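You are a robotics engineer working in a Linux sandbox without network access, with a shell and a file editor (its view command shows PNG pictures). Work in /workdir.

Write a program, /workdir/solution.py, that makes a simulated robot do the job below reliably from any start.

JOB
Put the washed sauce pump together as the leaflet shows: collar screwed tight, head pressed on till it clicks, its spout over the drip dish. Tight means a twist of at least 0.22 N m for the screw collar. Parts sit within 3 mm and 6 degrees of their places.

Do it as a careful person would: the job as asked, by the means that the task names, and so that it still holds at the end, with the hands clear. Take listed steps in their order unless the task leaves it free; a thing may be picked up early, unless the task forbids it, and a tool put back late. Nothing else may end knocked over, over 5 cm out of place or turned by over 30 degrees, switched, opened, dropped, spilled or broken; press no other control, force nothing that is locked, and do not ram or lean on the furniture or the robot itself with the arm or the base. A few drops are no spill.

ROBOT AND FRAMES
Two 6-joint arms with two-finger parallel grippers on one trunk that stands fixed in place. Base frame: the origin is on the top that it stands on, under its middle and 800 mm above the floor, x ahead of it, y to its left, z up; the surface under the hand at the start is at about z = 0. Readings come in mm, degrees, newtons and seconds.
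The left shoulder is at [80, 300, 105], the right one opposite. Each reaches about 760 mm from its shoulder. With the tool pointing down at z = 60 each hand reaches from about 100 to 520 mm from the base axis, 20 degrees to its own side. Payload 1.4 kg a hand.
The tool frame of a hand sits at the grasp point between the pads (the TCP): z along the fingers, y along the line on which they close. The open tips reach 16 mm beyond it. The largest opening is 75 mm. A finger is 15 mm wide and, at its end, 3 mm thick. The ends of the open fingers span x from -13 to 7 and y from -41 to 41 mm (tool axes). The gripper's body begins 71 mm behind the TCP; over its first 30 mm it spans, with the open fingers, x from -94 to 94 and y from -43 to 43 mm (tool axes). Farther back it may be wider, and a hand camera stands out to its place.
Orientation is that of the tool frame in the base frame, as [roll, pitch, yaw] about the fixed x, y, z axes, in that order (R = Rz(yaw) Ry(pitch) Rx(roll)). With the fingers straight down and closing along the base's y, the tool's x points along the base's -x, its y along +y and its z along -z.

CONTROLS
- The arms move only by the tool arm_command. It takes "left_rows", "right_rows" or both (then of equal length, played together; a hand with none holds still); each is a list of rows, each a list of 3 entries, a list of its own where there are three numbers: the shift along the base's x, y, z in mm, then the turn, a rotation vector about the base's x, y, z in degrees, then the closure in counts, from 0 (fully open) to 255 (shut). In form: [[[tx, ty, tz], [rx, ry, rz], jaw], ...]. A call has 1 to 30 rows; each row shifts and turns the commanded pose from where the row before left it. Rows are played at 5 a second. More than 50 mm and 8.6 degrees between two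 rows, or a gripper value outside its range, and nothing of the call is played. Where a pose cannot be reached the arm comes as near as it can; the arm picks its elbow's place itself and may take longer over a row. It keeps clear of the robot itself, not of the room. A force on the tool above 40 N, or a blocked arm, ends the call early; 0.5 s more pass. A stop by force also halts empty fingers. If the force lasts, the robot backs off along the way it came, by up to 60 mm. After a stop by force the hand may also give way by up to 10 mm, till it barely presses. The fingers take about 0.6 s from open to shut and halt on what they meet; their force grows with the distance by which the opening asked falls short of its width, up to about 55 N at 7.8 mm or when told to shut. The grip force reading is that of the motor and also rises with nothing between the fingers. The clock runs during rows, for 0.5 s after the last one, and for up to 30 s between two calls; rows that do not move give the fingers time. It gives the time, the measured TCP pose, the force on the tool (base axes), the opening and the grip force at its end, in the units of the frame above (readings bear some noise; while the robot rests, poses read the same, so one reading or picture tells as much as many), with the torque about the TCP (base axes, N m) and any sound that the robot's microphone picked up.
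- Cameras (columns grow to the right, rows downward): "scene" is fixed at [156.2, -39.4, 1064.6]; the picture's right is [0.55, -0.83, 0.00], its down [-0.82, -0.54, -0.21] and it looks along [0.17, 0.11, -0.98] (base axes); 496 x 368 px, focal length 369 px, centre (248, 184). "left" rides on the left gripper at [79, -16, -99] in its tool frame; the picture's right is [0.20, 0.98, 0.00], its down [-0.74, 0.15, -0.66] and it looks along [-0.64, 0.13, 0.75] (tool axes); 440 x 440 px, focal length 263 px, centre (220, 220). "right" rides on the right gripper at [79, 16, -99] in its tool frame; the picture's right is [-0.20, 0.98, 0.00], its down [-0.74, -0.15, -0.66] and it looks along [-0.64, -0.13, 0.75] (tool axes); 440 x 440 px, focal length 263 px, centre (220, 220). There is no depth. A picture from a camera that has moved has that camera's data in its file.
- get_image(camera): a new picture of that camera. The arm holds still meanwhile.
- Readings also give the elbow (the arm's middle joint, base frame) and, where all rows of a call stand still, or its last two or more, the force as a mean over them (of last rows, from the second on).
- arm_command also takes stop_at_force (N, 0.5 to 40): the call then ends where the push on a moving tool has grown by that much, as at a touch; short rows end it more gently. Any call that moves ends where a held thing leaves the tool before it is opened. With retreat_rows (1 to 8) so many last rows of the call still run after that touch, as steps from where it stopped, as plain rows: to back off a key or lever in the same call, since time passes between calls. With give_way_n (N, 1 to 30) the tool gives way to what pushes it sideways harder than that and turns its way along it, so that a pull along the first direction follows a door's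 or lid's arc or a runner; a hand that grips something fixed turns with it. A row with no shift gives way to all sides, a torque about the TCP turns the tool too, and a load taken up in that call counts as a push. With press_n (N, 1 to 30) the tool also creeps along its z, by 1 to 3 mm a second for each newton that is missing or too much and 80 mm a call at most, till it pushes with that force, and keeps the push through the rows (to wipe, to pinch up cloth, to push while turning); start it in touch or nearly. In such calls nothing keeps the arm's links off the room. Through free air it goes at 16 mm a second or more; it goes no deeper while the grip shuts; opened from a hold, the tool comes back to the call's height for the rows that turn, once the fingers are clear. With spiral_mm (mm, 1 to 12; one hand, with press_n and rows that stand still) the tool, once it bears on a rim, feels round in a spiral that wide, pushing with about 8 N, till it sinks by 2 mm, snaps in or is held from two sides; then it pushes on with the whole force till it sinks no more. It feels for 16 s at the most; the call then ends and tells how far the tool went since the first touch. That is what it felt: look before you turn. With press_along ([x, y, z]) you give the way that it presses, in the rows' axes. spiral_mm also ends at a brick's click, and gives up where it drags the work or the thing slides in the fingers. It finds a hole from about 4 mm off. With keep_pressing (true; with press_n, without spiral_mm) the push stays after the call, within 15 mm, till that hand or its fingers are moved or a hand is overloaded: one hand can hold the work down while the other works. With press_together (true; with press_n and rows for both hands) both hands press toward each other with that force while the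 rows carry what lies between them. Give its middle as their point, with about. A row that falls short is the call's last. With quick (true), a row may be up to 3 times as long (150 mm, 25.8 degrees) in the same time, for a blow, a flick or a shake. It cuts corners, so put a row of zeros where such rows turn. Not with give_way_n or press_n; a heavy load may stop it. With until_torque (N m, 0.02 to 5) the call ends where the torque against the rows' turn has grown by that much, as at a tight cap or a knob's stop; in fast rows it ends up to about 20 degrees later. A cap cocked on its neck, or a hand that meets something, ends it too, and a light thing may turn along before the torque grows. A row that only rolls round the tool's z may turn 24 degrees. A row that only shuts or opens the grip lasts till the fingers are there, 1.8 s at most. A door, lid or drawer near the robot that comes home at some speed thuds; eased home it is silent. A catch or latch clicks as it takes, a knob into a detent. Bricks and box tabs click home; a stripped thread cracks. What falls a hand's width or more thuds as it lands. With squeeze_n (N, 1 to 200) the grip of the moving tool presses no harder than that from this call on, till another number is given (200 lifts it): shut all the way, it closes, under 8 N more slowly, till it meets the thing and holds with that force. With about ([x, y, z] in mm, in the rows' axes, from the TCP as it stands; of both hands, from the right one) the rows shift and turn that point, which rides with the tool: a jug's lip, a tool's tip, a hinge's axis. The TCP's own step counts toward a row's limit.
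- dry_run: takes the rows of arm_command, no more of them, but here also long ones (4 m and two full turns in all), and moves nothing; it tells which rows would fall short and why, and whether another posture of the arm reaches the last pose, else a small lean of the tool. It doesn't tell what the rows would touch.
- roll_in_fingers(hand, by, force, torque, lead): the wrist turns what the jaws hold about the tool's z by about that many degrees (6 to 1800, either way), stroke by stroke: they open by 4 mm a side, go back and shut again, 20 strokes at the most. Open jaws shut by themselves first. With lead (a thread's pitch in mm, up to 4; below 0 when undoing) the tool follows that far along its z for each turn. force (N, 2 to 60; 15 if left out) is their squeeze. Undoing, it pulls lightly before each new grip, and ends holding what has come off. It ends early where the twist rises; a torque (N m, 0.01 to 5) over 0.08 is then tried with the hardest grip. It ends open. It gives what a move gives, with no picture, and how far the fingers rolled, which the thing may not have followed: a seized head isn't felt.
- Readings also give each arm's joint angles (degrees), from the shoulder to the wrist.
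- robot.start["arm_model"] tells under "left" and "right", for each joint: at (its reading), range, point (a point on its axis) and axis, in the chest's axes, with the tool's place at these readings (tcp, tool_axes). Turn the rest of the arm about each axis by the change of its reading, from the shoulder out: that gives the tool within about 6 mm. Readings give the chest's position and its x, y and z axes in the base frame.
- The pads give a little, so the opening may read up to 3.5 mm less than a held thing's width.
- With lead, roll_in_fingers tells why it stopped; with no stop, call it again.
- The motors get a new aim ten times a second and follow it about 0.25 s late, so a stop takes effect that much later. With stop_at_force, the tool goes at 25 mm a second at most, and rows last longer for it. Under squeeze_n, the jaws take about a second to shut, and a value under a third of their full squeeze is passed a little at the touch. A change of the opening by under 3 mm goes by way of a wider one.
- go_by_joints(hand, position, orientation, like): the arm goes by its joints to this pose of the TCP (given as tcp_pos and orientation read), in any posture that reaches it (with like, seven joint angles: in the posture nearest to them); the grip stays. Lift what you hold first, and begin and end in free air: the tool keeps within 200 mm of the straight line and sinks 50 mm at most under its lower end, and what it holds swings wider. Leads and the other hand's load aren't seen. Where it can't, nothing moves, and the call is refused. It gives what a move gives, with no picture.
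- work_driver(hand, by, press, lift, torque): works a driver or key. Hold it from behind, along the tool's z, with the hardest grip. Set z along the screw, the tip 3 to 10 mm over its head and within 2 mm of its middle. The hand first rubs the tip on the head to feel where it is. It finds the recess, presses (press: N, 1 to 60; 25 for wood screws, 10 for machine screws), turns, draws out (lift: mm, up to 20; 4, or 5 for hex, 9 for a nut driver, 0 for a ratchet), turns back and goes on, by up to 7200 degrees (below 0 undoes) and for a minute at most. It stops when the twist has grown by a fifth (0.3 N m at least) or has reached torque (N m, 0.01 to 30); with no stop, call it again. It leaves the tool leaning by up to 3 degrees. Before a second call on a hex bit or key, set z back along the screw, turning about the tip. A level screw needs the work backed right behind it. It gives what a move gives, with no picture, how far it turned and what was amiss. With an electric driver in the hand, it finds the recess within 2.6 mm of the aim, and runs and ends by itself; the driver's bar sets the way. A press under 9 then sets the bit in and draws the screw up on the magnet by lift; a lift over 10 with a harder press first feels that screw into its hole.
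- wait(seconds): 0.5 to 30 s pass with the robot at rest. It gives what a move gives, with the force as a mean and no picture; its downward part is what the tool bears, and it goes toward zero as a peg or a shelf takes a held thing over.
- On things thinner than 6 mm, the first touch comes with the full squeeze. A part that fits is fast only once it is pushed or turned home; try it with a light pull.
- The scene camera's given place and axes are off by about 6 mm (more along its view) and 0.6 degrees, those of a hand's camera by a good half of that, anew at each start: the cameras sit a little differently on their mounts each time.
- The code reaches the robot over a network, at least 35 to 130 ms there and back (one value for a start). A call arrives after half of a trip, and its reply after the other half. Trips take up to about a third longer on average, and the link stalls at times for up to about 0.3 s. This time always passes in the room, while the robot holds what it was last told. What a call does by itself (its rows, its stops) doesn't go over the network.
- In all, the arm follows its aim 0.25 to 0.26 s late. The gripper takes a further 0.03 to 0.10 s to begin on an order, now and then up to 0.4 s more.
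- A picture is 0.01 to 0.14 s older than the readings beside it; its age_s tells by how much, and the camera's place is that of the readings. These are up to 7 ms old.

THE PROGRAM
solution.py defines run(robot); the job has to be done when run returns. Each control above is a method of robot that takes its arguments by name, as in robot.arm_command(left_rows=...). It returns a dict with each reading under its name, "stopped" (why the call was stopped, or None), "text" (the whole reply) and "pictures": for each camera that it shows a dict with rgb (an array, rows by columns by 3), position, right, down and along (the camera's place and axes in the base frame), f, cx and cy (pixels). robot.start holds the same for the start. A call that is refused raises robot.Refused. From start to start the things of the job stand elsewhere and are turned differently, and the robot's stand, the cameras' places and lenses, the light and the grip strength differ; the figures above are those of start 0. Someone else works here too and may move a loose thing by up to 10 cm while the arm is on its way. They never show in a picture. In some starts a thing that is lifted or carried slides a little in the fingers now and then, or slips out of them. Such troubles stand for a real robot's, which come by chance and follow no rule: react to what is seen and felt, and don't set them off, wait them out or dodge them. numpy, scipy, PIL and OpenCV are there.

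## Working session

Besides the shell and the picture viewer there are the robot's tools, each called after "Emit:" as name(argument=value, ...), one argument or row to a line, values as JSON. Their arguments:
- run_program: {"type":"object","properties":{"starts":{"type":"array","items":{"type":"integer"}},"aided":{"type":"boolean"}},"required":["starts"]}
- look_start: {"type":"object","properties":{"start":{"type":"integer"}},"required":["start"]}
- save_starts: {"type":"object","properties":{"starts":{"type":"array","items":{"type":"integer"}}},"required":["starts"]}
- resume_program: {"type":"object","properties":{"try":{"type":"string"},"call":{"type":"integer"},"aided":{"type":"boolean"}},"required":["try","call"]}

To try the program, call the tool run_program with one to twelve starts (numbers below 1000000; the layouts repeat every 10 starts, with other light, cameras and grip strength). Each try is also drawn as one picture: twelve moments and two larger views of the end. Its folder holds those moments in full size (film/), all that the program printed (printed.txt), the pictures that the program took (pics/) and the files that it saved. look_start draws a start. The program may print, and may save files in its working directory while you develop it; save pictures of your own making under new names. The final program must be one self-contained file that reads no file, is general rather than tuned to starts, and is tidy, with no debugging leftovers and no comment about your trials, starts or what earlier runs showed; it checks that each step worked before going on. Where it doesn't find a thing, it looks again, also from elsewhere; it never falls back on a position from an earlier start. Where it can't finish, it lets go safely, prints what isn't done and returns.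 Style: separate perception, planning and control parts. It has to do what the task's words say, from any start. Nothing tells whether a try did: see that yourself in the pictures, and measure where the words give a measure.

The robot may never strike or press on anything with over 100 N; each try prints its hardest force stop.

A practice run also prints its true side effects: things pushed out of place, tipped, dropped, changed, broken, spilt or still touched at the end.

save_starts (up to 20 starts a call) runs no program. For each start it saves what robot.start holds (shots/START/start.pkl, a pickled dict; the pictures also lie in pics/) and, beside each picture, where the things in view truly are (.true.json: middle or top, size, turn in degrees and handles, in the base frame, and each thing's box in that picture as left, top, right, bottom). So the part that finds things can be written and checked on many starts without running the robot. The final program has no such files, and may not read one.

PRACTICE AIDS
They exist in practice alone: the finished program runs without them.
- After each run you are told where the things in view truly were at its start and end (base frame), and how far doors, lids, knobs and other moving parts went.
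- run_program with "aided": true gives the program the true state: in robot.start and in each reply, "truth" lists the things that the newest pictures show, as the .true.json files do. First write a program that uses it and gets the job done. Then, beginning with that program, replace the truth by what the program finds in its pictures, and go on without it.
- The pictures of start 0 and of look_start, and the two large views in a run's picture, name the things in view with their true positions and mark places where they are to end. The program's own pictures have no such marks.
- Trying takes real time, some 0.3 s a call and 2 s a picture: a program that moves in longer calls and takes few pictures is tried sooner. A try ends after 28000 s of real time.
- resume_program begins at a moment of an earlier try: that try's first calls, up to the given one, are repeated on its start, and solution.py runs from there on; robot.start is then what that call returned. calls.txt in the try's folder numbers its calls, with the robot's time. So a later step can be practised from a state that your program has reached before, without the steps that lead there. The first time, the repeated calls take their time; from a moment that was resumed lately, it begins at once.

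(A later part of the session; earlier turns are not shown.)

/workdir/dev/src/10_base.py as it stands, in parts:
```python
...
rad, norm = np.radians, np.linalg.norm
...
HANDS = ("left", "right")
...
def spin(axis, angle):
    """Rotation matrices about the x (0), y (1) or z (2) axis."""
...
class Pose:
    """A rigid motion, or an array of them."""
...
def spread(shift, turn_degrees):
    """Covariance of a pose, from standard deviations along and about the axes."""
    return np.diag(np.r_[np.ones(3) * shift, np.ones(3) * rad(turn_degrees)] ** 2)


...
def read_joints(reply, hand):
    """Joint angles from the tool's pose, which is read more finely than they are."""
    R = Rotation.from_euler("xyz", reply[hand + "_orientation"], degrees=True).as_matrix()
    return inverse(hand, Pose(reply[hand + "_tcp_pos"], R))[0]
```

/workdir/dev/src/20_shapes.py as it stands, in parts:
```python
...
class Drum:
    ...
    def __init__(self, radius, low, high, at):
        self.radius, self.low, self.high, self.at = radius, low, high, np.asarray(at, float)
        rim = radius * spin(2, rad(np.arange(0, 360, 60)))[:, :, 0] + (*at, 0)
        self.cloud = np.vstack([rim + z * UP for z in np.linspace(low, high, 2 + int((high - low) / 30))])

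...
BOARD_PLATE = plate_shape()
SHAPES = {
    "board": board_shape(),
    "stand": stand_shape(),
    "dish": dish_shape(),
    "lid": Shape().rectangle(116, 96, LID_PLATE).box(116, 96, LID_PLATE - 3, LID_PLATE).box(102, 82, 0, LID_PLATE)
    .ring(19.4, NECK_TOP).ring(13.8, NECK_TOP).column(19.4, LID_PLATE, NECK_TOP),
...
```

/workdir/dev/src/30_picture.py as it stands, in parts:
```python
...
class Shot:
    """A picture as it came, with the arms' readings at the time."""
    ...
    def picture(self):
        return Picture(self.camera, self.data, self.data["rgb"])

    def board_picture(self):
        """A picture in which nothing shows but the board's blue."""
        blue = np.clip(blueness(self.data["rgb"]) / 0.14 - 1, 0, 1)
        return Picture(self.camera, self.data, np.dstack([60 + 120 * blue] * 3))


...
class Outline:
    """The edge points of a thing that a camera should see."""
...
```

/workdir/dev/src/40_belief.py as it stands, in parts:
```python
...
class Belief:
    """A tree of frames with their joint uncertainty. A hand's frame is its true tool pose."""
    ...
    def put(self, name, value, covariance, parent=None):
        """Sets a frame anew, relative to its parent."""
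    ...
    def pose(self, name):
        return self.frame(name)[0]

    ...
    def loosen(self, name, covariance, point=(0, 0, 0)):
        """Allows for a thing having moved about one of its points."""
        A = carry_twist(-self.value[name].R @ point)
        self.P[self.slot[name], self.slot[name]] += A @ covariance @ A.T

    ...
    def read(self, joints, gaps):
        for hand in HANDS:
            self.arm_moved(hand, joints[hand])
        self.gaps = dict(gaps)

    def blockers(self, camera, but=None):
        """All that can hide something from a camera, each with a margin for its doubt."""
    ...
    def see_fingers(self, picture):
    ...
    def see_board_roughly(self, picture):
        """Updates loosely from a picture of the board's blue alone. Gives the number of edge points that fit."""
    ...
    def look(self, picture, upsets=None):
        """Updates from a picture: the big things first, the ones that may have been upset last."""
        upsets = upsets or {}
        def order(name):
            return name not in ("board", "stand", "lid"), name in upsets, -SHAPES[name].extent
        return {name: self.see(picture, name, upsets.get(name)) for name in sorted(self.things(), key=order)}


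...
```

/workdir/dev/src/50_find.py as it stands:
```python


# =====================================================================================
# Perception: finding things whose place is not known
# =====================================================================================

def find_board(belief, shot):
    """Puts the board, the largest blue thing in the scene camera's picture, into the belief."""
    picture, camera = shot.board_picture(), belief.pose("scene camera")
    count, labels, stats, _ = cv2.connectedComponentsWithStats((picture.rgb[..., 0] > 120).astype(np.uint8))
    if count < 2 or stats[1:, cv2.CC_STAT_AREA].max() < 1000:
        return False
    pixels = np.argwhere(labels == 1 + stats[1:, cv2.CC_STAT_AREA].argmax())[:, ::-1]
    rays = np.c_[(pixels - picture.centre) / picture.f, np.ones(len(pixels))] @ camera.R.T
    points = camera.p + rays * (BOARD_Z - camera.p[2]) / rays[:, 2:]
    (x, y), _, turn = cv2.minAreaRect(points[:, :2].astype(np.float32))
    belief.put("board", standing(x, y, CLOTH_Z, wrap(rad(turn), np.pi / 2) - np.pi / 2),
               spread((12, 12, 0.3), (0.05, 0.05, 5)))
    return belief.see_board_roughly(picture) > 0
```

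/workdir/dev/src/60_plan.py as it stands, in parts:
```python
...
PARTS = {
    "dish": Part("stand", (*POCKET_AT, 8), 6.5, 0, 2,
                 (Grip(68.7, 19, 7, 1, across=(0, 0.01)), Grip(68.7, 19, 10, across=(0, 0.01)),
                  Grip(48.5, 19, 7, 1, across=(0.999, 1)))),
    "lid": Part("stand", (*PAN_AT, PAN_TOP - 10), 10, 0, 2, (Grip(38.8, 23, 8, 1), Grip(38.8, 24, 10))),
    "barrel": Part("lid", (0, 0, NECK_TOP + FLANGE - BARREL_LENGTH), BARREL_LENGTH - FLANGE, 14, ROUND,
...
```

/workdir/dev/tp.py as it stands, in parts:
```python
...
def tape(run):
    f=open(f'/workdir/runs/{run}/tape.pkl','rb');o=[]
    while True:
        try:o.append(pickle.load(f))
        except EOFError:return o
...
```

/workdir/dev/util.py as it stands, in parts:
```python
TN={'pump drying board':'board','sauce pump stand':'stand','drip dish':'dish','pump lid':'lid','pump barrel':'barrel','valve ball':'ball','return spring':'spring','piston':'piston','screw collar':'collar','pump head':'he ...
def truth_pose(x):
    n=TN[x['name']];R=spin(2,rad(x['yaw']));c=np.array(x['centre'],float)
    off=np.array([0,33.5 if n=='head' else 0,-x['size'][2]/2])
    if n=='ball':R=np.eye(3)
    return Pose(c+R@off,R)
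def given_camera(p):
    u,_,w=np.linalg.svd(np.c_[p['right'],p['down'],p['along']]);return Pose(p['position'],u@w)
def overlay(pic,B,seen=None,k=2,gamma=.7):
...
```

```bash
cd /workdir/dev; cat build.sh wrap.py lib.py util.py tp.py fake.py exp6.py t.py mont.py; ls ../runs/009_start0 ../runs/009_start0/* | head -70; du -sh ../runs/*
```

```text
cd /workdir/dev
if [ "$1" = final ]; then cat src/[0-9]*.py > ../solution.py
else (cat src/[0-9]*.py util.py; echo "AIDED_INIT=${1:-0}"; cat wrap.py $2) > ../solution.py; fi


# ---- development wrapper ----
import os, pickle, time, traceback
class Tape:
    def __init__(s, robot):
        s.r, s.start, s.Refused, s.n, s.truth = robot, robot.start, robot.Refused, 0, {}
        s.f = open('tape.pkl', 'wb'); os.makedirs('raw', exist_ok=True); s.t = 0; s.keep('start', {}, robot.start)
    def keep(s, name, k, o):
        for x in o.get('truth', []): s.truth[x['name']] = x
        s.t = o.get('t', s.t); lean = dict(o, pictures={})
        for c, p in o['pictures'].items():
            cv2.imwrite('raw/%03d_%s.png' % (s.n, c), p['rgb'][..., ::-1]); lean['pictures'][c] = {a: b for a, b in p.items() if a != 'rgb'}
        pickle.dump((name, k, lean), s.f); s.f.flush()
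    def __getattr__(s, name):
        def call(**k):
            s.n += 1; o = getattr(s.r, name)(**k); s.keep(name, k, o); return o
        return call
class Dev:
    depth = 0; out = None; job = None
def say(*a):
    print('%3d %4.0f ' % (Dev.job.robot.n, Dev.job.robot.t) + ' ' * Dev.depth + ' '.join(str(x) for x in a), file=Dev.out, flush=True)
def fmt(v, d=1): return '(' + ' '.join('%.*f' % (d, x) for x in np.ravel(v)) + ')'
def pfmt(p): return fmt(p.p) + fmt(np.degrees(log(swing(UP, p.axis)))[:2]) + '%.0f' % np.degrees(p.yaw)
def brief(x):
    if isinstance(x, Hold): return x.name + ('' if x.seat is None or Dev.job.belief.parent[x.name] not in HANDS else '@' + pfmt(x.offset()))
    if isinstance(x, Grasp): return '%s m%.1f w%.0f b%.0f lean%.0f' % (x.hand, x.merit, x.grip.width, x.grip.bite, np.degrees(np.arctan2(x.tool.R[2, 0], -x.tool.R[2, 2])))
    if isinstance(x, Pose): return pfmt(x)
    if isinstance(x, (float, np.floating)): return '%.2f' % x
    if isinstance(x, (str, int, bool, np.bool_, type(None))): return str(x)
    if isinstance(x, tuple): return '[' + ','.join(brief(y) for y in x) + ']'
    return '.'
def trace(owner, name):
    f = getattr(owner, name) if owner else globals()[name]
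    def g(*a, **k):
        say(name, *[brief(x) for x in a[1:]]); Dev.depth += 1; t = time.process_time()
        try: r = f(*a, **k)
        except Exception as e: say('!!', type(e).__name__, e); raise
        finally: Dev.depth -= 1
        if r is not None and brief(r) != '.' or any(isinstance(x, Hold) for x in a): say('->', name, brief(r), *[brief(x) for x in a if isinstance(x, Hold)], '' if owner else '%.1fs' % (time.process_time() - t))
        return r
    setattr(owner, name, g) if owner else globals().__setitem__(name, g)
def instrument():
    for n, f in list(vars(Job).items()):
        if callable(f) and n not in ('__init__', 'look', 'watch', 'run', 'clasp'): trace(Job, n)
    for n in ('plan_transfer', 'plan_strokes'): trace(None, n)
    look0, play0 = Belief.look, Arms.play
    def look(B, pic, upsets=None):
        if B is not Dev.job.belief: return look0(B, pic, upsets)
        before = {n: B.value[n] for n in B.things()}; seen = look0(B, pic, upsets); n = Dev.job.robot.n
        mv = {k: B.value[k].twist_from(v) for k, v in before.items()}
        say('look', pic.camera[0], ' '.join(k[:4] + (':%.2f/%d' % (m.support, m.count) if m else ':NO') + ('~' + fmt(np.r_[mv[k][:3], np.degrees(norm(mv[k][3:]))]) if m and (norm(mv[k][:3]) > 1 or norm(mv[k][3:]) > .02) else '') for k, m in seen.items() if m is not None))
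        if hasattr(pic, 'rgb'):
            cv2.imwrite('ov/%03d_%s.jpg' % (n, pic.camera), overlay(pic, B, seen), [1, 82])
            pickle.dump({k: v for k, v in vars(B).items() if k != 'P'} | {'value': {k: (v.p, v.R) if isinstance(v, Pose) else v for k, v in B.value.items()}, 'seen': {k: m and (m.support, m.count) for k, m in seen.items()}}, open('ov/%03d_%s.pkl' % (n, pic.camera), 'wb'))
        return seen
    def play(A, hand, postures, openings=None, **k):
        try: play0(A, hand, postures, openings, **k)
        finally:
            r = A.reply; e = forward(hand, A.belief.joints[hand]).twist_from(forward(hand, postures[-1])); snd = r.get('sound') or r.get('sounds') or r.get('heard') or ''
            say('.', hand[0], len(postures), 'at', fmt(A.belief.pose(hand).p), 'lag', fmt(e[:3]), fmt(np.degrees(e[3:])), 'F', fmt(r[hand + '_wrist_force']), 'T', fmt(r[hand + '_wrist_torque'], 2), 'gap', r[hand + '_finger_gap'], r[hand + '_finger_force'], k or '', r['stopped'] or '', snd, *[w for w in ('click', 'thud', 'crack') if w in r['text']])
    Belief.look, Arms.play = look, play
def truth_state():
    B = Dev.job.belief
    for x in Dev.job.robot.truth.values():
        n = TN.get(x['name'])
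        if n and n in B.value and 'size' in x:
            c = B.pose(n)((0, -33.5 if n == 'head' else 0, x['size'][2] / 2))
            say('  truth', n, x['centre'], x['yaw'], x['tilt'], 'belief off', fmt(c - x['centre']), 'rel', pfmt(B.value[n]))
        elif n: say('  truth', n, x['centre'], x.get('yaw'), x.get('tilt'))
def aided_init():
    def prior(x):
        n = TN[x['name']]; t = x['tilt']
        return spread((1, 1, .1), (.02, .02, 1)) if n == 'board' else spread((1.5, 1.5, .4 + min(t, 2)), (.2 + min(t, 8), .2 + min(t, 8), 2 * (PARTS[n].symmetry < 9 if n in PARTS else 1)))
    def big(job, shot):
        for x in job.robot.truth.values():
            if TN.get(x['name']) in ('board', 'stand'): job.belief.put(TN[x['name']], truth_pose(x), prior(x))
        job.belief.look(Picture('scene', shot.data))
    def parts(job, shots):
        B = job.belief; now = dict(B.joints), dict(B.gaps)
        for x in job.robot.truth.values():
            n = TN.get(x['name'])
            if n in PARTS:
                p = truth_pose(x); c = p(SHAPES[n].middle); C = prior(x)
                if x['tilt'] > 45:
                    best = []
                    for a in HEADINGS:
                        R = spin(2, a) @ spin(1, rad(x['tilt'])); q = Pose(c - R @ SHAPES[n].middle, R); sc = 0
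                        for s in shots[1:]:
                            cam = B.tool(s.camera, s.joints[s.camera])[0] @ B.value[s.camera + ' camera']
                            if norm(cam.p - c) < 330:
                                o = Outline(Picture(s.camera, s.data), cam, SHAPES[n], q, [])
                                if len(o) > 30: sc += max(o.fit(spread(3, 4)).support - .5, 0)
                        best.append((sc, a, q))
                    p = max(best, key=lambda b: b[0])[2]; C = spread(2, 5)
                B.put(n, p, C * 0); B.loosen(n, C, SHAPES[n].middle * (x['tilt'] > 0))
        for s in shots[1:]: B.read(s.joints, s.gaps); B.look(Picture(s.camera, s.data))
        B.read(*now); truth_state()
    Job.find_stand_and_board, Job.find_parts = big, parts
def dev_run(robot):
    os.makedirs('ov', exist_ok=True); Dev.out = open('trace.txt', 'w'); tape = Tape(robot)
    if AIDED_INIT: aided_init()
    instrument(); init0, fit0 = Job.__init__, Job.fit
    def init(job, r): Dev.job = job; init0(job, r)
    def fit(job, name):
        fit0(job, name); truth_state()
    Job.__init__, Job.fit = init, fit
    try: real_run(tape)
    except Exception: say(traceback.format_exc()); print(traceback.format_exc()[-300:])
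    truth_state(); say('END cpu', time.process_time())
real_run, run = run, dev_run
import glob,sys,pickle,time,os
os.environ.setdefault('OMP_NUM_THREADS','1');os.environ.setdefault('OPENBLAS_NUM_THREADS','1')
sys.path.insert(0,'/workdir/dev')
for _f in sorted(glob.glob('/workdir/dev/src/[0-9]*.py')): exec(compile(open(_f).read(),_f,'exec'))
exec(compile(open('/workdir/dev/util.py').read(),'/workdir/dev/util.py','exec'))
from mont import mont
np.set_printoptions(precision=2,suppress=True,linewidth=170)
TN={'pump drying board':'board','sauce pump stand':'stand','drip dish':'dish','pump lid':'lid','pump barrel':'barrel','valve ball':'ball','return spring':'spring','piston':'piston','screw collar':'collar','pump head':'head'}
def truth_pose(x):
    n=TN[x['name']];R=spin(2,rad(x['yaw']));c=np.array(x['centre'],float)
    off=np.array([0,33.5 if n=='head' else 0,-x['size'][2]/2])
    if n=='ball':R=np.eye(3)
    return Pose(c+R@off,R)
def given_camera(p):
    u,_,w=np.linalg.svd(np.c_[p['right'],p['down'],p['along']]);return Pose(p['position'],u@w)
def overlay(pic,B,seen=None,k=2,gamma=.7):
    im=cv2.resize((255*(pic.rgb[...,::-1]/255)**gamma).astype(np.uint8),None,fx=k,fy=k,interpolation=cv2.INTER_CUBIC)
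    cam=B.pose(pic.camera+' camera')
    def dots(o,col):
        if len(o):
            for p in o.place(np.zeros(6))[0]: cv2.circle(im,tuple(int(v) for v in((p+.5)*k-.5)*16),13,col,-1,cv2.LINE_AA,4)
    for n in B.things():
        s=(seen or {}).get(n)
        dots(Outline(pic,cam,SHAPES[n],B.pose(n),B.blockers(pic.camera,n)),(0,255,0) if s else (0,0,255) if s is False else (0,200,255))
    if pic.camera in HANDS: dots(Outline(pic,cam,finger_outline(B.gaps[pic.camera]),B.pose(pic.camera),[]),(255,255,0))
    return im
from lib import *
def tape(run):
    f=open(f'/workdir/runs/{run}/tape.pkl','rb');o=[]
    while True:
        try:o.append(pickle.load(f))
        except EOFError:return o
def commanded(T):
    """(index, hand, q_cmd, reply, kwargs) by summing the rows."""
    c={h:forward(h,read_joints(T[0][2],h)) for h in HANDS};o=[]
    for i,(n,k,r) in enumerate(T):
        for h in HANDS:
            if h+'_rows' in k:
                for t,w,j in k[h+'_rows']:c[h]=c[h].nudged(np.r_[t,rad(w)])
                if r['stopped'] or 'press_n' in k:c[h]=forward(h,read_joints(r,h))
                else:o.append((i,h,inverse(h,c[h])[0],r,k))
    return o
def jac(h,q):
    p,a,t=chain(h,q);return np.vstack([np.cross(a,t.p-p).T/1000,a.T])
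"""Kinematic stand-in: perfect arms, every look succeeds. Catches crashes and planning dead ends."""
import sys,os
os.environ['OPENBLAS_NUM_THREADS']='1'
s=int(sys.argv[1]);os.makedirs(f'/tmp/fake{s}',exist_ok=True);os.chdir(f'/tmp/fake{s}')
exec(compile(open('/workdir/solution.py').read(),'/workdir/solution.py','exec'))
import glob,json
d=pickle.load(open(f'/workdir/shots/{s}/start.pkl','rb'));T={}
for f in glob.glob(f'/workdir/shots/{s}/pics/*.true.json')+glob.glob(f'/workdir/shots/{(s+10)%20}/pics/*.true.json'):
    for x in json.load(open(f))['things']:T.setdefault(x['name'],x)
T.setdefault('valve ball',dict(name='valve ball',centre=[317,-47,55],size=[14,14,14],yaw=0,tilt=0))
d['truth']=list(T.values())
class Fake:
    Refused=RuntimeError;start=d
    def __init__(s): s.r=dict(d,pictures={},truth=[]);s.c={h:forward(h,read_joints(d,h)) for h in HANDS};s.pics=0
    def get_image(s,camera): s.pics+=1;return dict(pictures={camera:d['pictures'][camera]})
    def arm_command(s,**k):
        s.r=dict(s.r)
        for h in HANDS:
            rows=k.get(h+'_rows',[]);assert len(rows)<=30
            for t,w,j in rows:
                assert norm(t)<=50 and norm(w)<=8.6 and 0<=j<=255 and isinstance(j,int),(t,w,j)
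                s.c[h]=s.c[h].nudged(np.r_[t,rad(w)]);assert inverse(h,s.c[h])[1]>-.06,('limit',np.degrees(inverse(h,s.c[h])[0]));s.r['t']+=.2
                g=75*(1-j/255);B=Dev.job.belief
                for n in PARTS:
                    for gr in PARTS[n].grips:
                        if n in B.value and norm(B.pose(n)(gr.height*UP)-B.pose(h)((gr.pad_x,0,gr.bite)))<5 and (n!='dish' or abs(B.pose(n).R[:,int(gr.width<60)]@B.pose(h).R[:,1])>.8): g=max(g,gr.width-1)
                s.r[h+'_finger_gap']=round(g,1)
            s.r[h+'_tcp_pos']=s.c[h].p.tolist();s.r[h+'_orientation']=Rotation.from_matrix(s.c[h].R).as_euler('xyz',degrees=True).tolist()
        s.r['t']+=.6;return s.r
fit_outlines=lambda o,C,t=0:Match(np.zeros(6),np.eye(6)*1e-3,np.zeros(6),.9,10,sum(map(len,o)))
overlay=lambda *a:np.zeros((4,4,3),np.uint8);cv2.imwrite=lambda *a:0
r=Fake();run(r);print(s,'t',round(r.r['t']),'pics',r.pics,'calls',Dev.job.robot.n,'cpu',round(time.process_time()))
def real_run(robot):
    job=Job(robot);Job.find_parts=lambda j,s:None;job.survey();print(pfmt(job.belief.pose('board')))
from tp import *
import json
for s in range(20):
    d=pickle.load(open(f'/workdir/shots/{s}/start.pkl','rb'));p=d['pictures']['scene'];J={h:read_joints(d,h) for h in HANDS}
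    B=Belief(J,given_camera(p));r=find_board(B,Shot('scene',p,J,B.gaps))
    x=[x for f in glob.glob(f'/workdir/shots/{s}/pics/*scene.true.json') for x in json.load(open(f))['things'] if 'drying' in x['name']][0]
    print(s,r,(B.pose('board').p-x['centre'])[:2],round(np.degrees(B.pose('board').yaw)-x['yaw'],1),end=' | ')
import cv2,sys,numpy as np
def mont(ims,cols,out,scale=1,labels=None):
    o=[]
    for i,im in enumerate(ims):
        if isinstance(im,str): im=cv2.imread(im)
        if scale!=1: im=cv2.resize(im,None,fx=scale,fy=scale,interpolation=cv2.INTER_CUBIC if scale>1 else cv2.INTER_AREA)
        im=np.ascontiguousarray(im).copy()
        if labels: cv2.putText(im,str(labels[i]),(3,14),0,0.45,(255,0,255),1,cv2.LINE_AA)
        o.append(im)
    H=max(i.shape[0] for i in o);W=max(i.shape[1] for i in o)
    o=[cv2.copyMakeBorder(i,0,H-i.shape[0],0,W-i.shape[1],0) for i in o]
    while len(o)%cols:o.append(np.zeros_like(o[0]))
    cv2.imwrite(out,np.vstack([np.hstack(o[i:i+cols]) for i in range(0,len(o),cols)]))
if __name__=='__main__':
    f=sys.argv[3:];mont(f,int(sys.argv[1]),'/workdir/dev/v/a.png',float(sys.argv[2]),[x.split('/')[-1][:-4] for x in f])
../runs/009_start0/calls.txt
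../runs/009_start0/film.png
../runs/009_start0/printed.txt
../runs/009_start0/solution.py
../runs/009_start0/tape.pkl
../runs/009_start0/trace.txt

../runs/009_start0:
calls.txt
film
film.png
ov
pics
printed.txt
raw
solution.py
tape.pkl
trace.txt

../runs/009_start0/film:
00_0s.png
01_8s.png
02_8s.png
03_27s.png
04_33s.png
05_40s.png
06_48s.png
07_54s.png
08_60s.png
09_75s.png
10_81s.png
11_83s.png

../runs/009_start0/ov:

../runs/009_start0/pics:
000_left.json
000_left.png
000_right.json
000_right.png
000_scene.json
000_scene.png
004_scene.json
004_scene.png
006_left.json
006_left.png
010_left.json
010_left.png
013_left.json
013_left.png
015_left.json
015_left.png
018_left.json
018_left.png
020_left.json
020_left.png
023_left.json
023_left.png
025_left.json
025_left.png
028_left.json
028_left.png
032_right.json
032_right.png
035_right.json
035_right.png
037_right.json
037_right.png
039_right.json
039_right.png
324K	../runs/002_start1
13M	../runs/003_start8
1.6M	../runs/004_start15
38M	../runs/004_start3
40M	../runs/004_start8
5.4M	../runs/005_start8
5.6M	../runs/006_start15
6.0M	../runs/006_start3
45M	../runs/007_start1
11M	../runs/007_start2
86M	../runs/007_start3
17M	../runs/007_start4
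7.7M	../runs/007_start5
7.5M	../runs/007_start7
7.3M	../runs/007_start8
7.5M	../runs/007_start9
6.8M	../runs/008_start8
18M	../runs/009_start0
17M	../runs/009_start1
17M	../runs/009_start10
18M	../runs/009_start16
18M	../runs/009_start2
18M	../runs/009_start3
18M	../runs/009_start4
18M	../runs/009_start5
18M	../runs/009_start6
18M	../runs/009_start7
18M	../runs/009_start8
17M	../runs/009_start9
```

```bash
cd /workdir/dev; python3 mont.py 5 0.72 ../runs/009_start0/raw/0[0-9][0-9]_*.png; ls ../runs/009_start0/raw; python3 -c "
from tp import *
T=tape('009_start0');tr={}
for n,k,r in T:
    for x in r.get('truth',[]): tr[x['name']]=x
for x in tr.values(): print({k:v for k,v in x.items() if k!='box'})
"
```

```text
000_left.png
000_right.png
000_scene.png
003_scene.png
005_left.png
008_left.png
010_left.png
012_left.png
014_left.png
016_left.png
018_left.png
020_left.png
022_left.png
025_right.png
027_right.png
029_right.png
031_right.png
033_right.png
035_right.png
037_right.png
039_right.png
041_right.png
{'name': 'sauce pump stand', 'centre': [314.0, -145.0, 97.0], 'size': [124.0, 167.0, 100.0], 'yaw': -97.0, 'tilt': 2, 'foot_top_z': [44.0, 150.0]}
{'name': 'pump lid', 'centre': [509.0, 227.0, 68.0], 'size': [116.0, 96.0, 29.0], 'yaw': 60.0, 'tilt': 5, 'foot_top_z': [47.0, 89.0]}
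{'name': 'pump barrel', 'centre': [524.0, -59.0, 63.0], 'size': [37.0, 37.0, 88.0], 'yaw': -173.0, 'tilt': 87, 'foot_top_z': [38.0, 89.0]}
{'name': 'return spring', 'centre': [398.0, 302.0, 68.0], 'size': [19.0, 18.0, 40.0], 'yaw': -128.0, 'tilt': 0, 'foot_top_z': [48.0, 88.0]}
{'name': 'piston', 'centre': [470.0, -85.0, 86.0], 'size': [20.0, 20.0, 75.0], 'yaw': -155.0, 'tilt': 0, 'foot_top_z': [48.0, 123.0]}
{'name': 'drip dish', 'centre': [284.0, 197.0, 64.0], 'size': [69.0, 49.0, 20.0], 'yaw': 83.0, 'tilt': 0, 'foot_top_z': [54.0, 74.0]}
{'name': 'screw collar', 'centre': [283.0, 19.0, 63.0], 'size': [52.0, 52.0, 20.0], 'yaw': 178.0, 'tilt': 12, 'foot_top_z': [46.0, 80.0]}
{'name': 'pump head', 'centre': [370.0, 205.0, 80.0], 'size': [39.0, 106.0, 33.0], 'yaw': 0.0, 'tilt': 1, 'foot_top_z': [63.0, 97.0]}
{'name': 'bun bottom', 'centre': [421.0, -317.0, 28.0], 'corners': [[468.0, -324.0, 24.0], [434.0, -271.0, 28.0], [377.0, -303.0, 29.0], [415.0, -362.0, 23.0]], 'top_z': 38.0}
{'name': 'dial', 'centre': [340.0, 400.0, 96.0], 'moves': 'turns', 'axis': [0.0, 0.0, -1.0], 'pivot': [340.0, 400.0, 87.0], 'now': 0.0, 'shut_open': [0.0, 355.0]}
{'name': 'kitchen timer', 'centre': [340.0, 400.0, 65.0], 'size': [62.0, 62.0, 34.0], 'yaw': -65.0, 'tilt': 0, 'foot_top_z': [48.0, 83.0]}
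{'name': 'pump drying board', 'centre': [392.0, 140.0, 66.0], 'size': [250.0, 250.0, 36.0], 'yaw': -90.0, 'tilt': 0, 'foot_top_z': [48.0, 84.0]}
{'name': 'tomato slice', 'centre': [310.0, -444.0, 22.0], 'corners': [[356.0, -431.0, 23.0], [303.0, -397.0, 23.0], [270.0, -457.0, 21.0], [330.0, -481.0, 21.0]], 'top_z': 27.0}
{'name': 'tongs', 'centre': [557.0, 389.0, 63.0], 'size': [269.0, 45.0, 30.0], 'yaw': -2.0, 'tilt': 0, 'foot_top_z': [48.0, 78.0], 'handles': [[524.0, 376.0, 63.0]]}
{'name': 'bamboo board', 'centre': [376.0, -480.0, 10.0], 'size': [468.0, 268.0, 20.0], 'yaw': -85.0, 'tilt': 0, 'foot_top_z': [0.0, 20.0]}
{'name': 'lettuce leaf', 'centre': [338.0, -551.0, 25.0], 'corners': [[395.0, -542.0, 32.0], [330.0, -502.0, 22.0], [276.0, -548.0, 24.0], [367.0, -602.0, 35.0]], 'top_z': 38.0, 'own_corners': [[297.0, -515.0, 23.0], [289.0, -568.0, 23.0], [372.0, -599.0, 38.0], [371.0, -513.0, 26.0]], 'lies_open': 1.0}
{'name': 'valve ball', 'centre': [304.0, 116.0, 61.0], 'size': [14.0, 14.0, 14.0], 'yaw': 5.0, 'tilt': 0, 'foot_top_z': [54.0, 68.0]}
{'name': 'sauce pump leaflet', 'centre': [710.0, 85.0, 181.0], 'size': [420.0, 193.0, 265.0], 'yaw': -90.0, 'tilt': 0, 'foot_top_z': [48.0, 313.0]}
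```

View /workdir/dev/v/a.png

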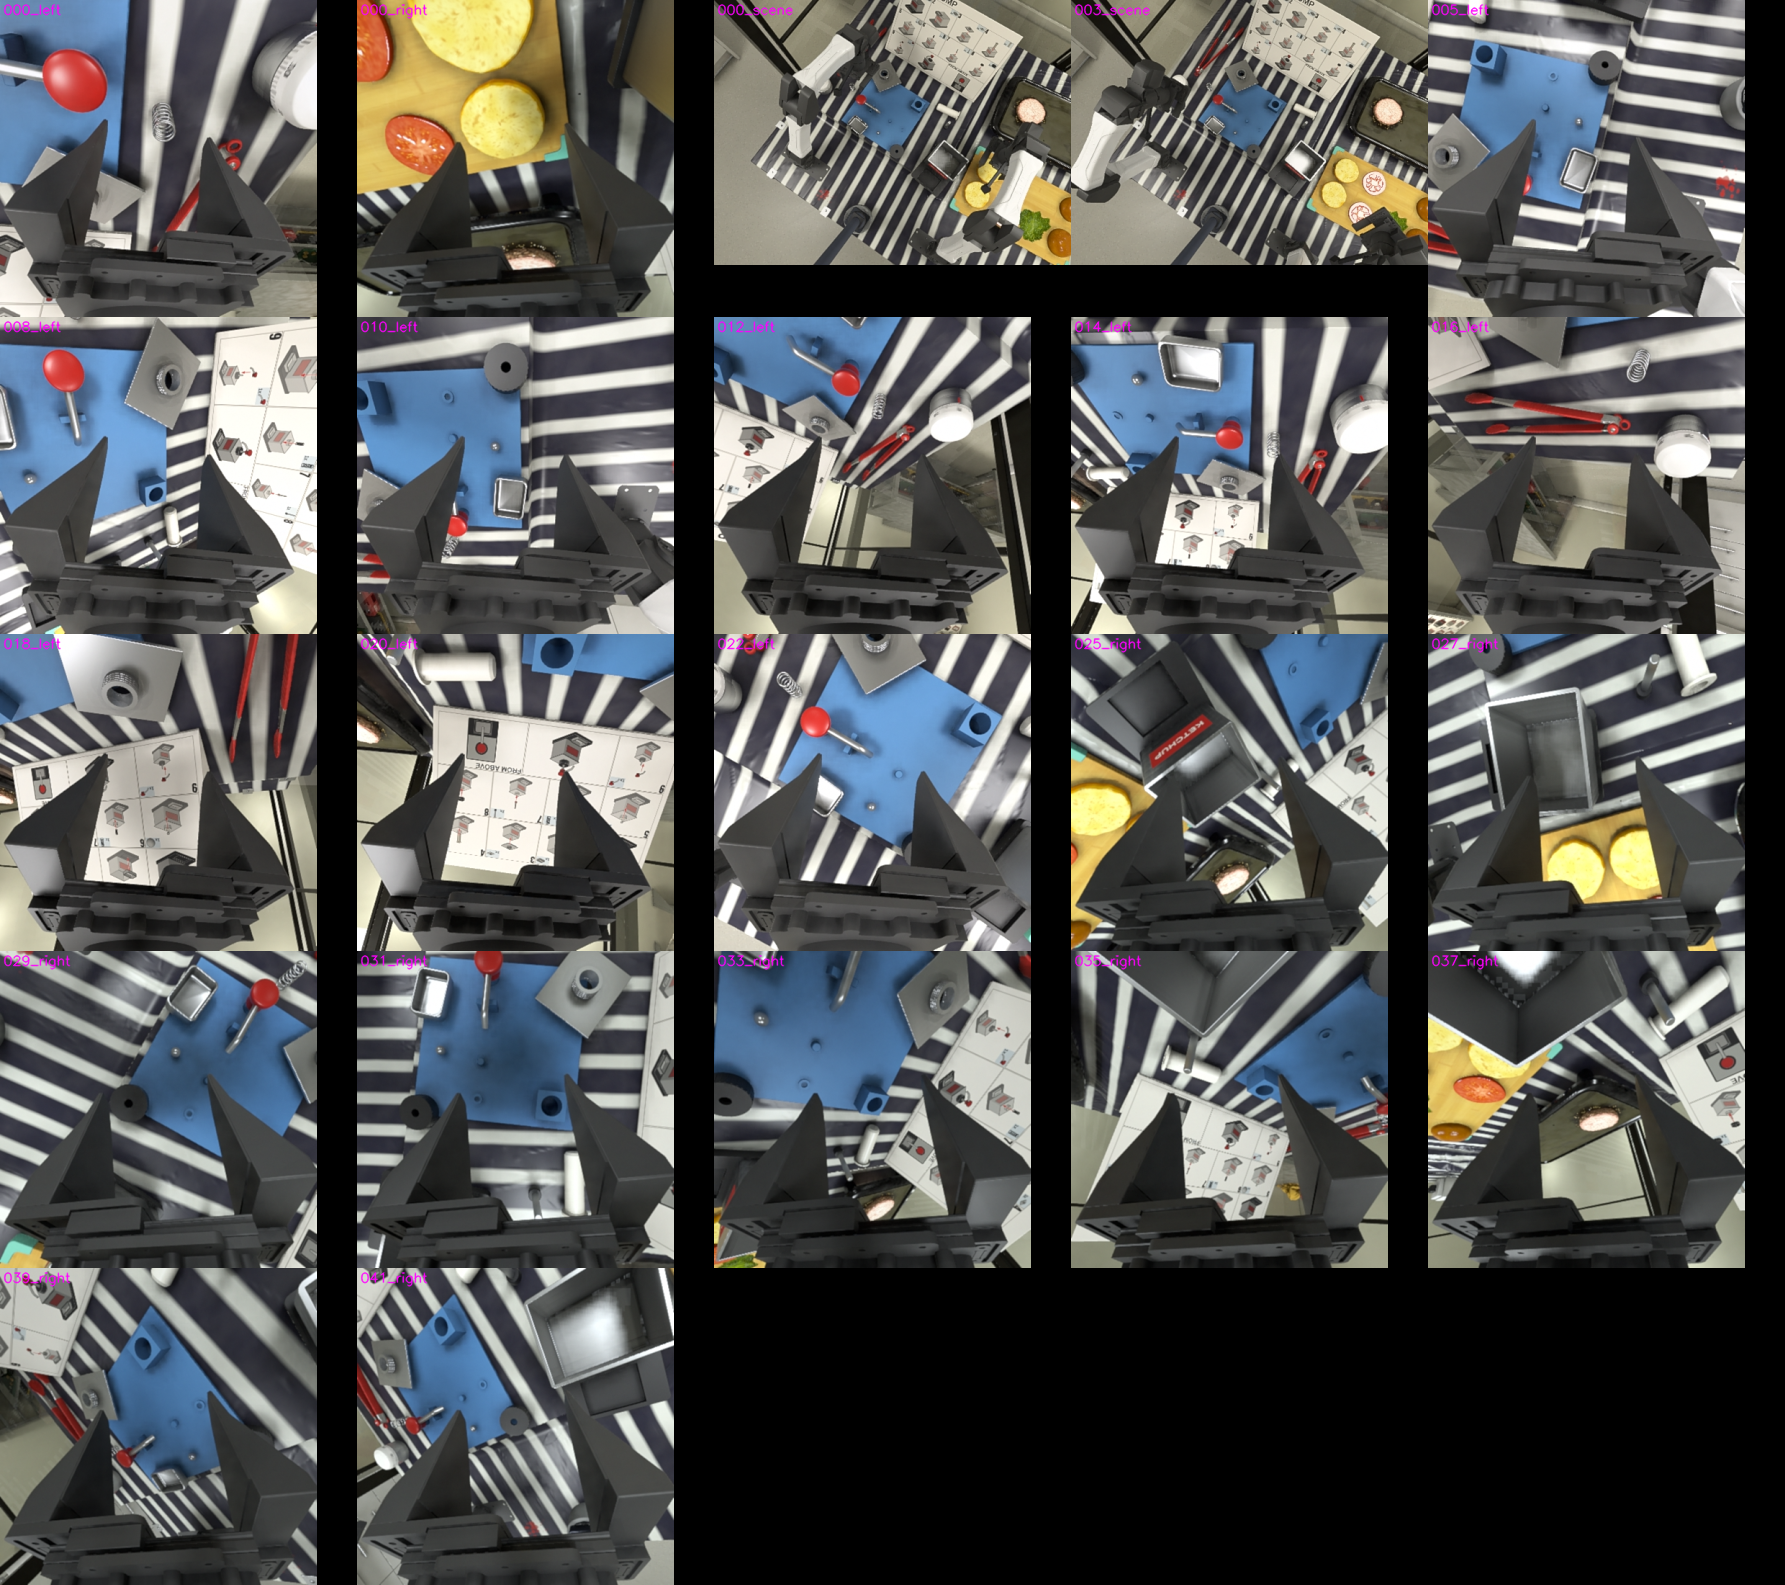

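```bash
cd /workdir/dev; cat > sv.py <<'E'
from tp import *
RUNS=['009_start%d'%i for i in (0,1,2,3,4,5,6,7,8,9,10,16)]
def load(run,upto=999):
    T=tape(run);shots=[];tr={}
    r=T[0][2];J={h:read_joints(r,h) for h in HANDS};G={h:r[h+'_finger_gap'] for h in HANDS}
    def shot(i,c,p): return Shot(c,dict(p,rgb=cv2.imread(f'/workdir/runs/{run}/raw/%03d_{c}.png'%i)[...,::-1].copy()),dict(J),dict(G))
    B=Belief(J,given_camera(r['pictures']['scene']));first={c:shot(0,c,p) for c,p in r['pictures'].items()}
    for i,(n,k,r) in enumerate(T[:upto]):
        for x in r.get('truth',[]): tr[TN.get(x['name'],x['name'])]=x
        if n=='get_image': shots.append(shot(i,k['camera'],r['pictures'][k['camera']]));shots[-1].n=i
        elif i: J={h:read_joints(r,h) for h in HANDS};G={h:r[h+'_finger_gap'] for h in HANDS}
    return B,first,shots,tr
def fmt(v, d=1): return '(' + ' '.join('%.*f' % (d, x) for x in np.ravel(v)) + ')'
E
cat > t.py <<'E'
from sv import *
for run in RUNS[:10]:
    B,first,shots,tr=load(run);b=truth_pose(tr['board'])
    print(run[4:],len(shots),fmt(b.p[:2],0),' '.join('%s%s%s'%(n[:3],fmt(np.r_[(np.array(tr[n]['centre'])-b.p)[:2],tr[n]['centre'][2]-tr[n]['size'][2]/2],0),'t%d'%tr[n]['tilt'] if tr[n]['tilt'] and n!='ball' else '') for n in list(SHAPES)[1:]+['kitchen timer','tongs'] if n in tr))
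E
python3 t.py; cat ../runs/009_start0/raw/../pics/004_scene.json | head -30
```

```text
start0 19 (392 140) sta(-78 -285 47)t2 dis(-108 57 54) lid(117 87 54)t5 bar(132 -199 19)t87 bal(-88 -24 54) spr(6 162 48) pis(78 -225 48) col(-109 -121 53)t12 hea(-22 65 64)t1 kit(-52 260 48) ton(165 249 48)
start1 19 (293 193) sta(-60 -301 46)t2 dis(-91 59 54) lid(110 73 54) bar(73 -223 48) bal(9 -92 54) spr(-38 172 48) pis(134 -169 48) col(-114 -108 54) hea(-23 64 64)t1 kit(-53 257 48) ton(164 246 48)
start2 19 (342 140) sta(-2 -264 48)t3 dis(-98 136 53)t7 lid(68 55 54) bar(175 -31 48) bal(29 -65 54) spr(-21 -65 54) pis(118 -55 54) col(-114 -74 54) hea(-22 65 64)t1 kit(-52 260 48) ton(165 249 48)
start3 19 (344 155) sta(11 -274 48) dis(-75 113 54) lid(112 73 54)t5 bar(89 -49 54) bal(-75 -117 54) spr(-75 -77 54) pis(150 -166 48) col(21 -37 54) hea(-15 67 64)t1 kit(-54 245 48) ton(163 234 48)
start4 19 (383 150) sta(-70 -256 48)t2 dis(-117 36 54) lid(70 53 54) bar(168 -170 48) bal(-5 67 54) spr(-46 -22 54) pis(189 -117 48) col(-101 -95 54) hea(-71 147 46)t4 kit(-43 250 48) ton(174 239 48)
start5 19 (342 90) sta(-17 -301 46)t3 dis(-71 174 48) lid(68 55 54) bar(154 -223 48) bal(-79 -157 48) spr(12 165 48) pis(167 -158 48) col(-110 -30 54) hea(-59 59 52)t3 kit(-52 260 48) ton(165 249 48)
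start6 19 (292 90) sta(-40 -220 48) dis(-93 141 52)t7 lid(68 55 54) bar(145 -181 48) bal(25 -137 48) spr(-108 7 54) pis(183 -73 48) col(-88 -75 54) hea(-22 65 64)t1 kit(-52 260 48) ton(165 249 48)
start7 19 (340 86) sta(0 -254 48)t2 dis(-96 146 51)t7 lid(68 55 54) bar(121 -99 54) bal(6 -52 54) spr(-114 -105 54) pis(183 57 48) col(-99 20 54) hea(-22 65 64)t1 kit(-50 264 48) ton(167 253 48)
start8 19 (292 90) sta(-37 -227 48) dis(-90 60 54) lid(85 73 54) bar(146 -194 48) bal(-98 -134 48) spr(-27 188 48) pis(166 -122 48) col(-98 164 48) hea(-22 65 64)t1 kit(-52 260 48) ton(165 249 48)
start9 18 (292 90) sta(-60 -213 48) dis(-87 98 54) lid(68 55 54) bar(124 -104 54) bal(-41 -104 54) spr(-36 -23 54) pis(50 -47 54) col(-121 -77 54) hea(-22 65 64)t1 kit(-52 260 48) ton(165 249 48)
{"position": [156.2, -39.4, 1064.6], "right": [0.551, -0.8345, 0.0], "down": [-0.8167, -0.5392, -0.2057], "along": [0.1717, 0.1133, -0.9786], "f": 369.1, "cx": 248.0, "cy": 184.0, "age_s": 0.051}
```

```bash
cd /workdir/dev; cat > t_cal.py <<'E'
from sv import *
def calibrate(belief,shots,pics):
    rough=[s.board_picture() for s in shots]
    order=np.argsort([-(p.rgb[...,0]>120).sum() if s.camera!='scene' else -1e9 for p,s in zip(rough,shots)],kind='stable')
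    return rough
for run in RUNS[int(sys.argv[1])::2]:
    B,first,shots,tr=load(run);t0=time.time()
    for h in HANDS: B.see_fingers(first[h].picture())
    B.read(shots[0].joints,shots[0].gaps);find_board(B,shots[0])
    rough=[s.board_picture() for s in shots];pics=[s.picture() for s in shots]
    def inview(i):
        B.read(shots[i].joints,shots[i].gaps)
        return len(Outline(rough[i],B.pose(shots[i].camera+' camera'),BOARD_PLATE,B.pose('board'),B.blockers(shots[i].camera,'board')))
    order=sorted(range(1,len(shots)),key=lambda i:-inview(i));o=[]
    for i in order:
        B.read(shots[i].joints,shots[i].gaps);o.append('%s%d:%.2f'%(shots[i].camera[0],inview(i),B.see_board_roughly(rough[i])/max(inview(i),1)))
    print(run,' '.join(o),'%.1fs'%(time.time()-t0))
    for rep in range(2):
        o=[]
        for i in [0]+order:
            B.read(shots[i].joints,shots[i].gaps);m=B.look(pics[i])['board'];o.append('%.2f'%m.support if m else str(m)[0])
    print('    ',' '.join(o),fmt(B.pose('board').p[:2]-tr['board']['centre'][:2]),'%.1fs'%(time.time()-t0))
E
python3 t_cal.py 0 > /tmp/a0 & python3 t_cal.py 1 > /tmp/a1; wait; cat /tmp/a0 /tmp/a1
```

```text
009_start0 l178:0.62 r150:0.60 r125:0.56 r123:0.60 l133:0.49 r119:0.61 l106:0.56 l104:0.71 r88:0.45 r89:0.00 l80:0.63 r76:0.42 l65:0.62 r36:0.00 l46:0.00 l30:0.00 l16:0.00 r0:0.00 1.5s
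     0.73 0.75 0.65 0.75 0.70 0.69 0.68 0.73 0.78 0.71 0.69 0.82 0.76 0.76 N F N N N (-6.3 1.0) 1.8s
009_start2 r168:0.49 r185:0.58 l152:0.64 r121:0.66 r102:0.70 r112:0.83 l83:0.60 l110:0.53 l94:0.82 r85:0.47 r89:0.60 l79:0.64 r91:0.64 l74:0.88 r72:0.68 l61:0.63 r29:0.00 l31:0.00 1.3s
     0.79 0.66 0.65 0.77 0.84 0.78 0.85 0.85 0.67 0.92 0.66 0.66 0.84 0.71 0.90 0.67 F 1.00 N (-6.0 -0.5) 1.6s
009_start4 r171:0.56 r149:0.52 l127:0.43 r116:0.73 l117:0.64 r152:0.79 r148:0.75 l126:0.51 l163:0.51 r93:0.46 l101:0.82 r97:0.51 l66:0.80 l64:0.54 r44:0.00 l46:0.57 l17:0.00 r0:0.00 1.2s
     0.74 0.72 0.69 0.68 0.78 0.77 0.88 0.75 0.77 0.70 0.61 0.85 0.69 0.89 0.92 F 0.75 N N (-3.6 -1.2) 1.4s
009_start6 l164:0.57 r153:1.16 l109:0.86 l125:0.75 r115:0.74 r98:0.00 l131:0.85 l97:0.96 r91:0.57 r92:0.00 l89:0.46 r83:0.75 l72:0.71 l54:0.78 l28:0.00 r24:0.00 l30:0.00 l0:0.00 1.4s
     0.79 0.71 0.90 0.94 0.85 0.83 F 0.88 0.90 0.82 F 0.77 0.69 0.94 0.75 F 1.00 N N (1.5 -2.4) 1.8s
009_start8 l167:0.64 r156:0.60 l146:0.69 r119:0.67 l122:0.79 r150:0.68 l103:0.72 l101:0.97 l93:0.48 r109:0.81 l93:1.00 r79:0.00 r51:0.63 l77:0.56 l54:0.00 l44:0.00 r38:0.00 l27:0.00 1.3s
     0.78 0.76 0.64 0.62 0.63 0.77 0.81 0.76 0.99 0.68 0.66 0.95 F 0.83 0.74 0.57 F 0.86 N (6.2 4.7) 1.6s
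009_start10 l171:0.57 r149:0.53 r119:0.66 r120:0.58 l100:0.75 l78:0.64 r83:0.50 l77:0.52 r78:0.64 l76:0.58 l77:0.70 r68:0.59 l66:0.58 l46:0.00 r11:0.00 l26:0.00 r0:0.00 l18:0.00 1.3s
     0.73 0.67 0.67 0.75 0.77 0.80 0.78 0.69 0.71 0.83 0.81 0.80 0.68 0.77 F N N N N (-5.8 -0.3) 1.6s
009_start1 r164:0.36 r134:0.62 r123:0.61 l106:0.59 r107:0.44 r105:0.39 l96:0.71 r94:0.57 r85:0.54 l77:0.49 l90:0.44 l68:0.51 l73:0.54 l68:0.64 r53:0.00 l46:0.00 l28:0.00 r0:0.00 1.5s
     0.76 F 0.66 0.76 0.76 0.61 0.62 0.90 0.66 0.62 0.79 0.58 0.77 0.83 0.87 F F N N (-12.2 0.9) 1.9s
009_start3 r172:0.60 l147:0.53 r150:0.61 r124:0.52 l125:0.77 l114:0.43 l112:0.75 r84:0.39 l94:0.95 l92:0.52 l79:0.71 l67:0.51 r70:0.63 l59:0.00 l38:0.00 l29:0.00 r0:0.00 r0:0.00 1.3s
     0.76 0.67 0.66 0.76 0.68 0.84 0.68 0.83 0.70 0.93 0.74 0.86 0.79 0.73 F N N N N (1.4 -2.9) 1.6s
009_start5 l188:0.57 r178:0.34 l177:0.65 r150:0.44 r131:0.71 l123:0.79 l100:0.72 l109:0.61 l94:0.86 r97:0.79 r97:0.58 r88:0.00 l74:0.88 l73:0.85 l60:0.00 l40:0.00 r33:0.00 l25:0.00 1.2s
     0.87 0.58 0.53 0.77 0.70 0.87 0.82 0.85 0.71 0.92 0.83 0.78 0.68 0.90 0.88 0.85 0.65 0.98 N (3.2 -0.5) 1.7s
009_start7 l187:0.55 l171:0.62 r148:0.56 r129:0.59 l116:0.70 l105:0.43 l100:0.70 l98:0.82 r95:0.69 r91:0.70 r88:0.00 r76:0.00 r79:0.71 l79:0.85 l76:0.72 r72:0.88 l80:0.78 l44:0.00 1.3s
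     0.84 0.67 0.78 0.72 0.81 0.85 0.71 0.86 0.88 0.76 0.75 0.72 F 0.75 0.92 0.84 0.91 0.83 0.64 (-0.3 5.8) 1.7s
009_start9 l168:0.50 r148:0.80 r118:0.55 l117:0.73 r86:0.00 l100:0.84 l95:0.60 r93:0.37 l87:0.77 r78:0.72 r84:0.64 l71:0.87 l60:0.00 l58:0.79 l32:0.00 r28:0.00 l0:0.00 1.1s
     0.82 0.61 0.84 0.79 0.84 F 0.81 0.57 0.64 0.82 0.93 0.62 0.92 0.72 0.65 F 0.78 N (-8.9 0.0) 1.5s
009_start16 l160:0.47 r152:0.91 l112:0.76 l123:0.78 r124:0.67 r104:0.00 l126:0.85 l70:1.00 r93:0.52 r80:0.77 l83:0.44 r83:0.80 l72:0.71 l56:0.83 l27:0.00 r24:0.00 l28:0.00 l0:0.00 1.4s
     0.81 0.71 0.91 0.93 0.92 0.84 F 0.92 0.90 0.82 0.87 0.78 0.73 0.94 0.79 F 1.00 N N (1.6 -2.9) 1.7s
```

```bash
cd /workdir/dev; sed -i 's/rim = radius \* spin(2, rad(np.arange(0, 360, 60)))/rim = radius * spin(2, rad(np.arange(0, 360, 30)))/' src/20_shapes.py
cat > t_ref.py <<'E'
"""reference beliefs: truth-initialised things, two passes; stores per-shot camera poses"""
from sv import *
def prior(n,x):
    t = x['tilt']*(n!='ball')
    return spread((2.5, 2.5, .4 + min(t, 2)), (.2 + min(t, 8), .2 + min(t, 8), 2 * (PARTS[n].symmetry < 9 if n in PARTS else 1)))
for run in RUNS[int(sys.argv[1])::2]:
    B,first,shots,tr=load(run)
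    for h in HANDS: B.see_fingers(first[h].picture())
    B.put('board',truth_pose(tr['board']),spread((.5,.5,.1),(.02,.02,.5)))
    rough=[s.board_picture() for s in shots];pics=[s.picture() for s in shots]
    def inview(i):
        B.read(shots[i].joints,shots[i].gaps)
        return len(Outline(rough[i],B.pose(shots[i].camera+' camera'),BOARD_PLATE,B.pose('board'),B.blockers(shots[i].camera,'board')))
    order=[0]+sorted(range(1,len(shots)),key=lambda i:-inview(i))
    for i in order: B.read(shots[i].joints,shots[i].gaps);B.see_board_roughly(rough[i])
    for n in list(SHAPES)[1:]:
        x=tr[n];p=truth_pose(x);C=prior(n,x)
        if x['tilt']>45 and n!='ball':
            c=np.array(x['centre']);R=spin(2,rad(186))@spin(1,rad(87));p=Pose(c-R@SHAPES[n].middle,R);C=spread(2,5)
        B.put(n,p,C*0);B.loosen(n,C,SHAPES[n].middle*(x['tilt']>0))
    P=B.P.copy()
    for rep in range(3):
        B.P=P.copy();cams={};sup={n:[] for n in SHAPES};ims=[]
        for i in order:
            B.read(shots[i].joints,shots[i].gaps);seen=B.look(pics[i]);cams[i]=B.pose(shots[i].camera+' camera')
            for n,m in seen.items():
                if m is not None: sup[n].append(m.support if m else 0)
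            if rep==2: cv2.imwrite('/tmp/ref_%s_%02d.png'%(run[4:],i),overlay(pics[i],B,seen))
    print(run[4:],' '.join('%s %d/%d %.2f'%(n[:3],sum(np.array(v)>0),len(v),np.mean([a for a in v if a] or [0])) for n,v in sup.items()))
    pickle.dump(({i:(c.p,c.R) for i,c in cams.items()},{n:(B.pose(n).p,B.pose(n).R) for n in SHAPES}),open('ref_%s.pkl'%run[4:],'wb'))
E
python3 t_ref.py 0 > /tmp/a0 & python3 t_ref.py 1 > /tmp/a1; wait; cat /tmp/a0 /tmp/a1
```

```text
start0 boa 14/14 0.86 sta 6/6 0.85 dis 7/10 0.70 lid 17/17 0.83 bar 0/11 0.00 bal 5/10 0.79 spr 6/9 0.70 pis 8/9 0.69 col 11/12 0.83 hea 8/11 0.76
start2 boa 18/18 0.86 sta 12/12 0.89 dis 6/7 0.88 lid 16/16 0.89 bar 9/10 0.80 bal 8/14 0.72 spr 11/14 0.69 pis 12/13 0.71 col 12/12 0.88 hea 8/11 0.74
start4 boa 16/17 0.85 sta 16/16 0.88 dis 11/11 0.81 lid 15/15 0.86 bar 8/9 0.84 bal 3/10 0.84 spr 14/14 0.72 pis 12/14 0.74 col 14/14 0.92 hea 8/8 0.76
start6 boa 16/17 0.87 sta 11/11 0.85 dis 6/8 0.73 lid 16/16 0.85 bar 11/11 0.87 bal 5/9 0.73 spr 9/9 0.73 pis 12/13 0.74 col 12/12 0.94 hea 8/11 0.76
start8 boa 17/18 0.88 sta 9/12 0.82 dis 8/12 0.82 lid 16/16 0.86 bar 10/10 0.82 bal 4/7 0.74 spr 7/7 0.75 pis 11/13 0.73 col 11/11 0.88 hea 10/12 0.81
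start10 boa 15/15 0.89 sta 4/4 0.89 dis 4/9 0.78 lid 16/16 0.83 bar 0/10 0.00 bal 6/10 0.69 spr 7/8 0.66 pis 8/8 0.71 col 2/10 0.72 hea 10/11 0.83
start1 boa 15/16 0.86 sta 8/8 0.78 dis 10/12 0.70 lid 16/16 0.82 bar 9/9 0.85 bal 8/14 0.72 spr 4/6 0.74 pis 6/10 0.71 col 11/11 0.82 hea 6/10 0.78
start3 boa 15/15 0.88 sta 13/13 0.87 dis 8/9 0.69 lid 16/16 0.84 bar 13/13 0.90 bal 3/9 0.74 spr 7/10 0.65 pis 9/11 0.76 col 13/13 0.92 hea 5/12 0.73
start5 boa 18/18 0.83 sta 6/6 0.87 dis 9/12 0.78 lid 16/16 0.79 bar 7/7 0.79 bal 7/7 0.89 spr 2/11 0.68 pis 10/14 0.68 col 11/11 0.88 hea 8/13 0.78
start7 boa 18/18 0.85 sta 9/10 0.67 dis 5/9 0.69 lid 17/18 0.87 bar 15/15 0.88 bal 10/13 0.76 spr 6/8 0.66 pis 13/14 0.76 col 11/11 0.90 hea 12/13 0.80
start9 boa 16/17 0.86 sta 10/10 0.87 dis 10/10 0.84 lid 14/15 0.86 bar 9/9 0.85 bal 6/9 0.73 spr 9/11 0.72 pis 13/14 0.78 col 9/9 0.88 hea 9/11 0.76
start16 boa 16/17 0.88 sta 11/11 0.82 dis 6/8 0.68 lid 14/14 0.84 bar 10/11 0.85 bal 4/9 0.77 spr 9/9 0.74 pis 13/13 0.77 col 12/12 0.96 hea 7/10 0.77
```

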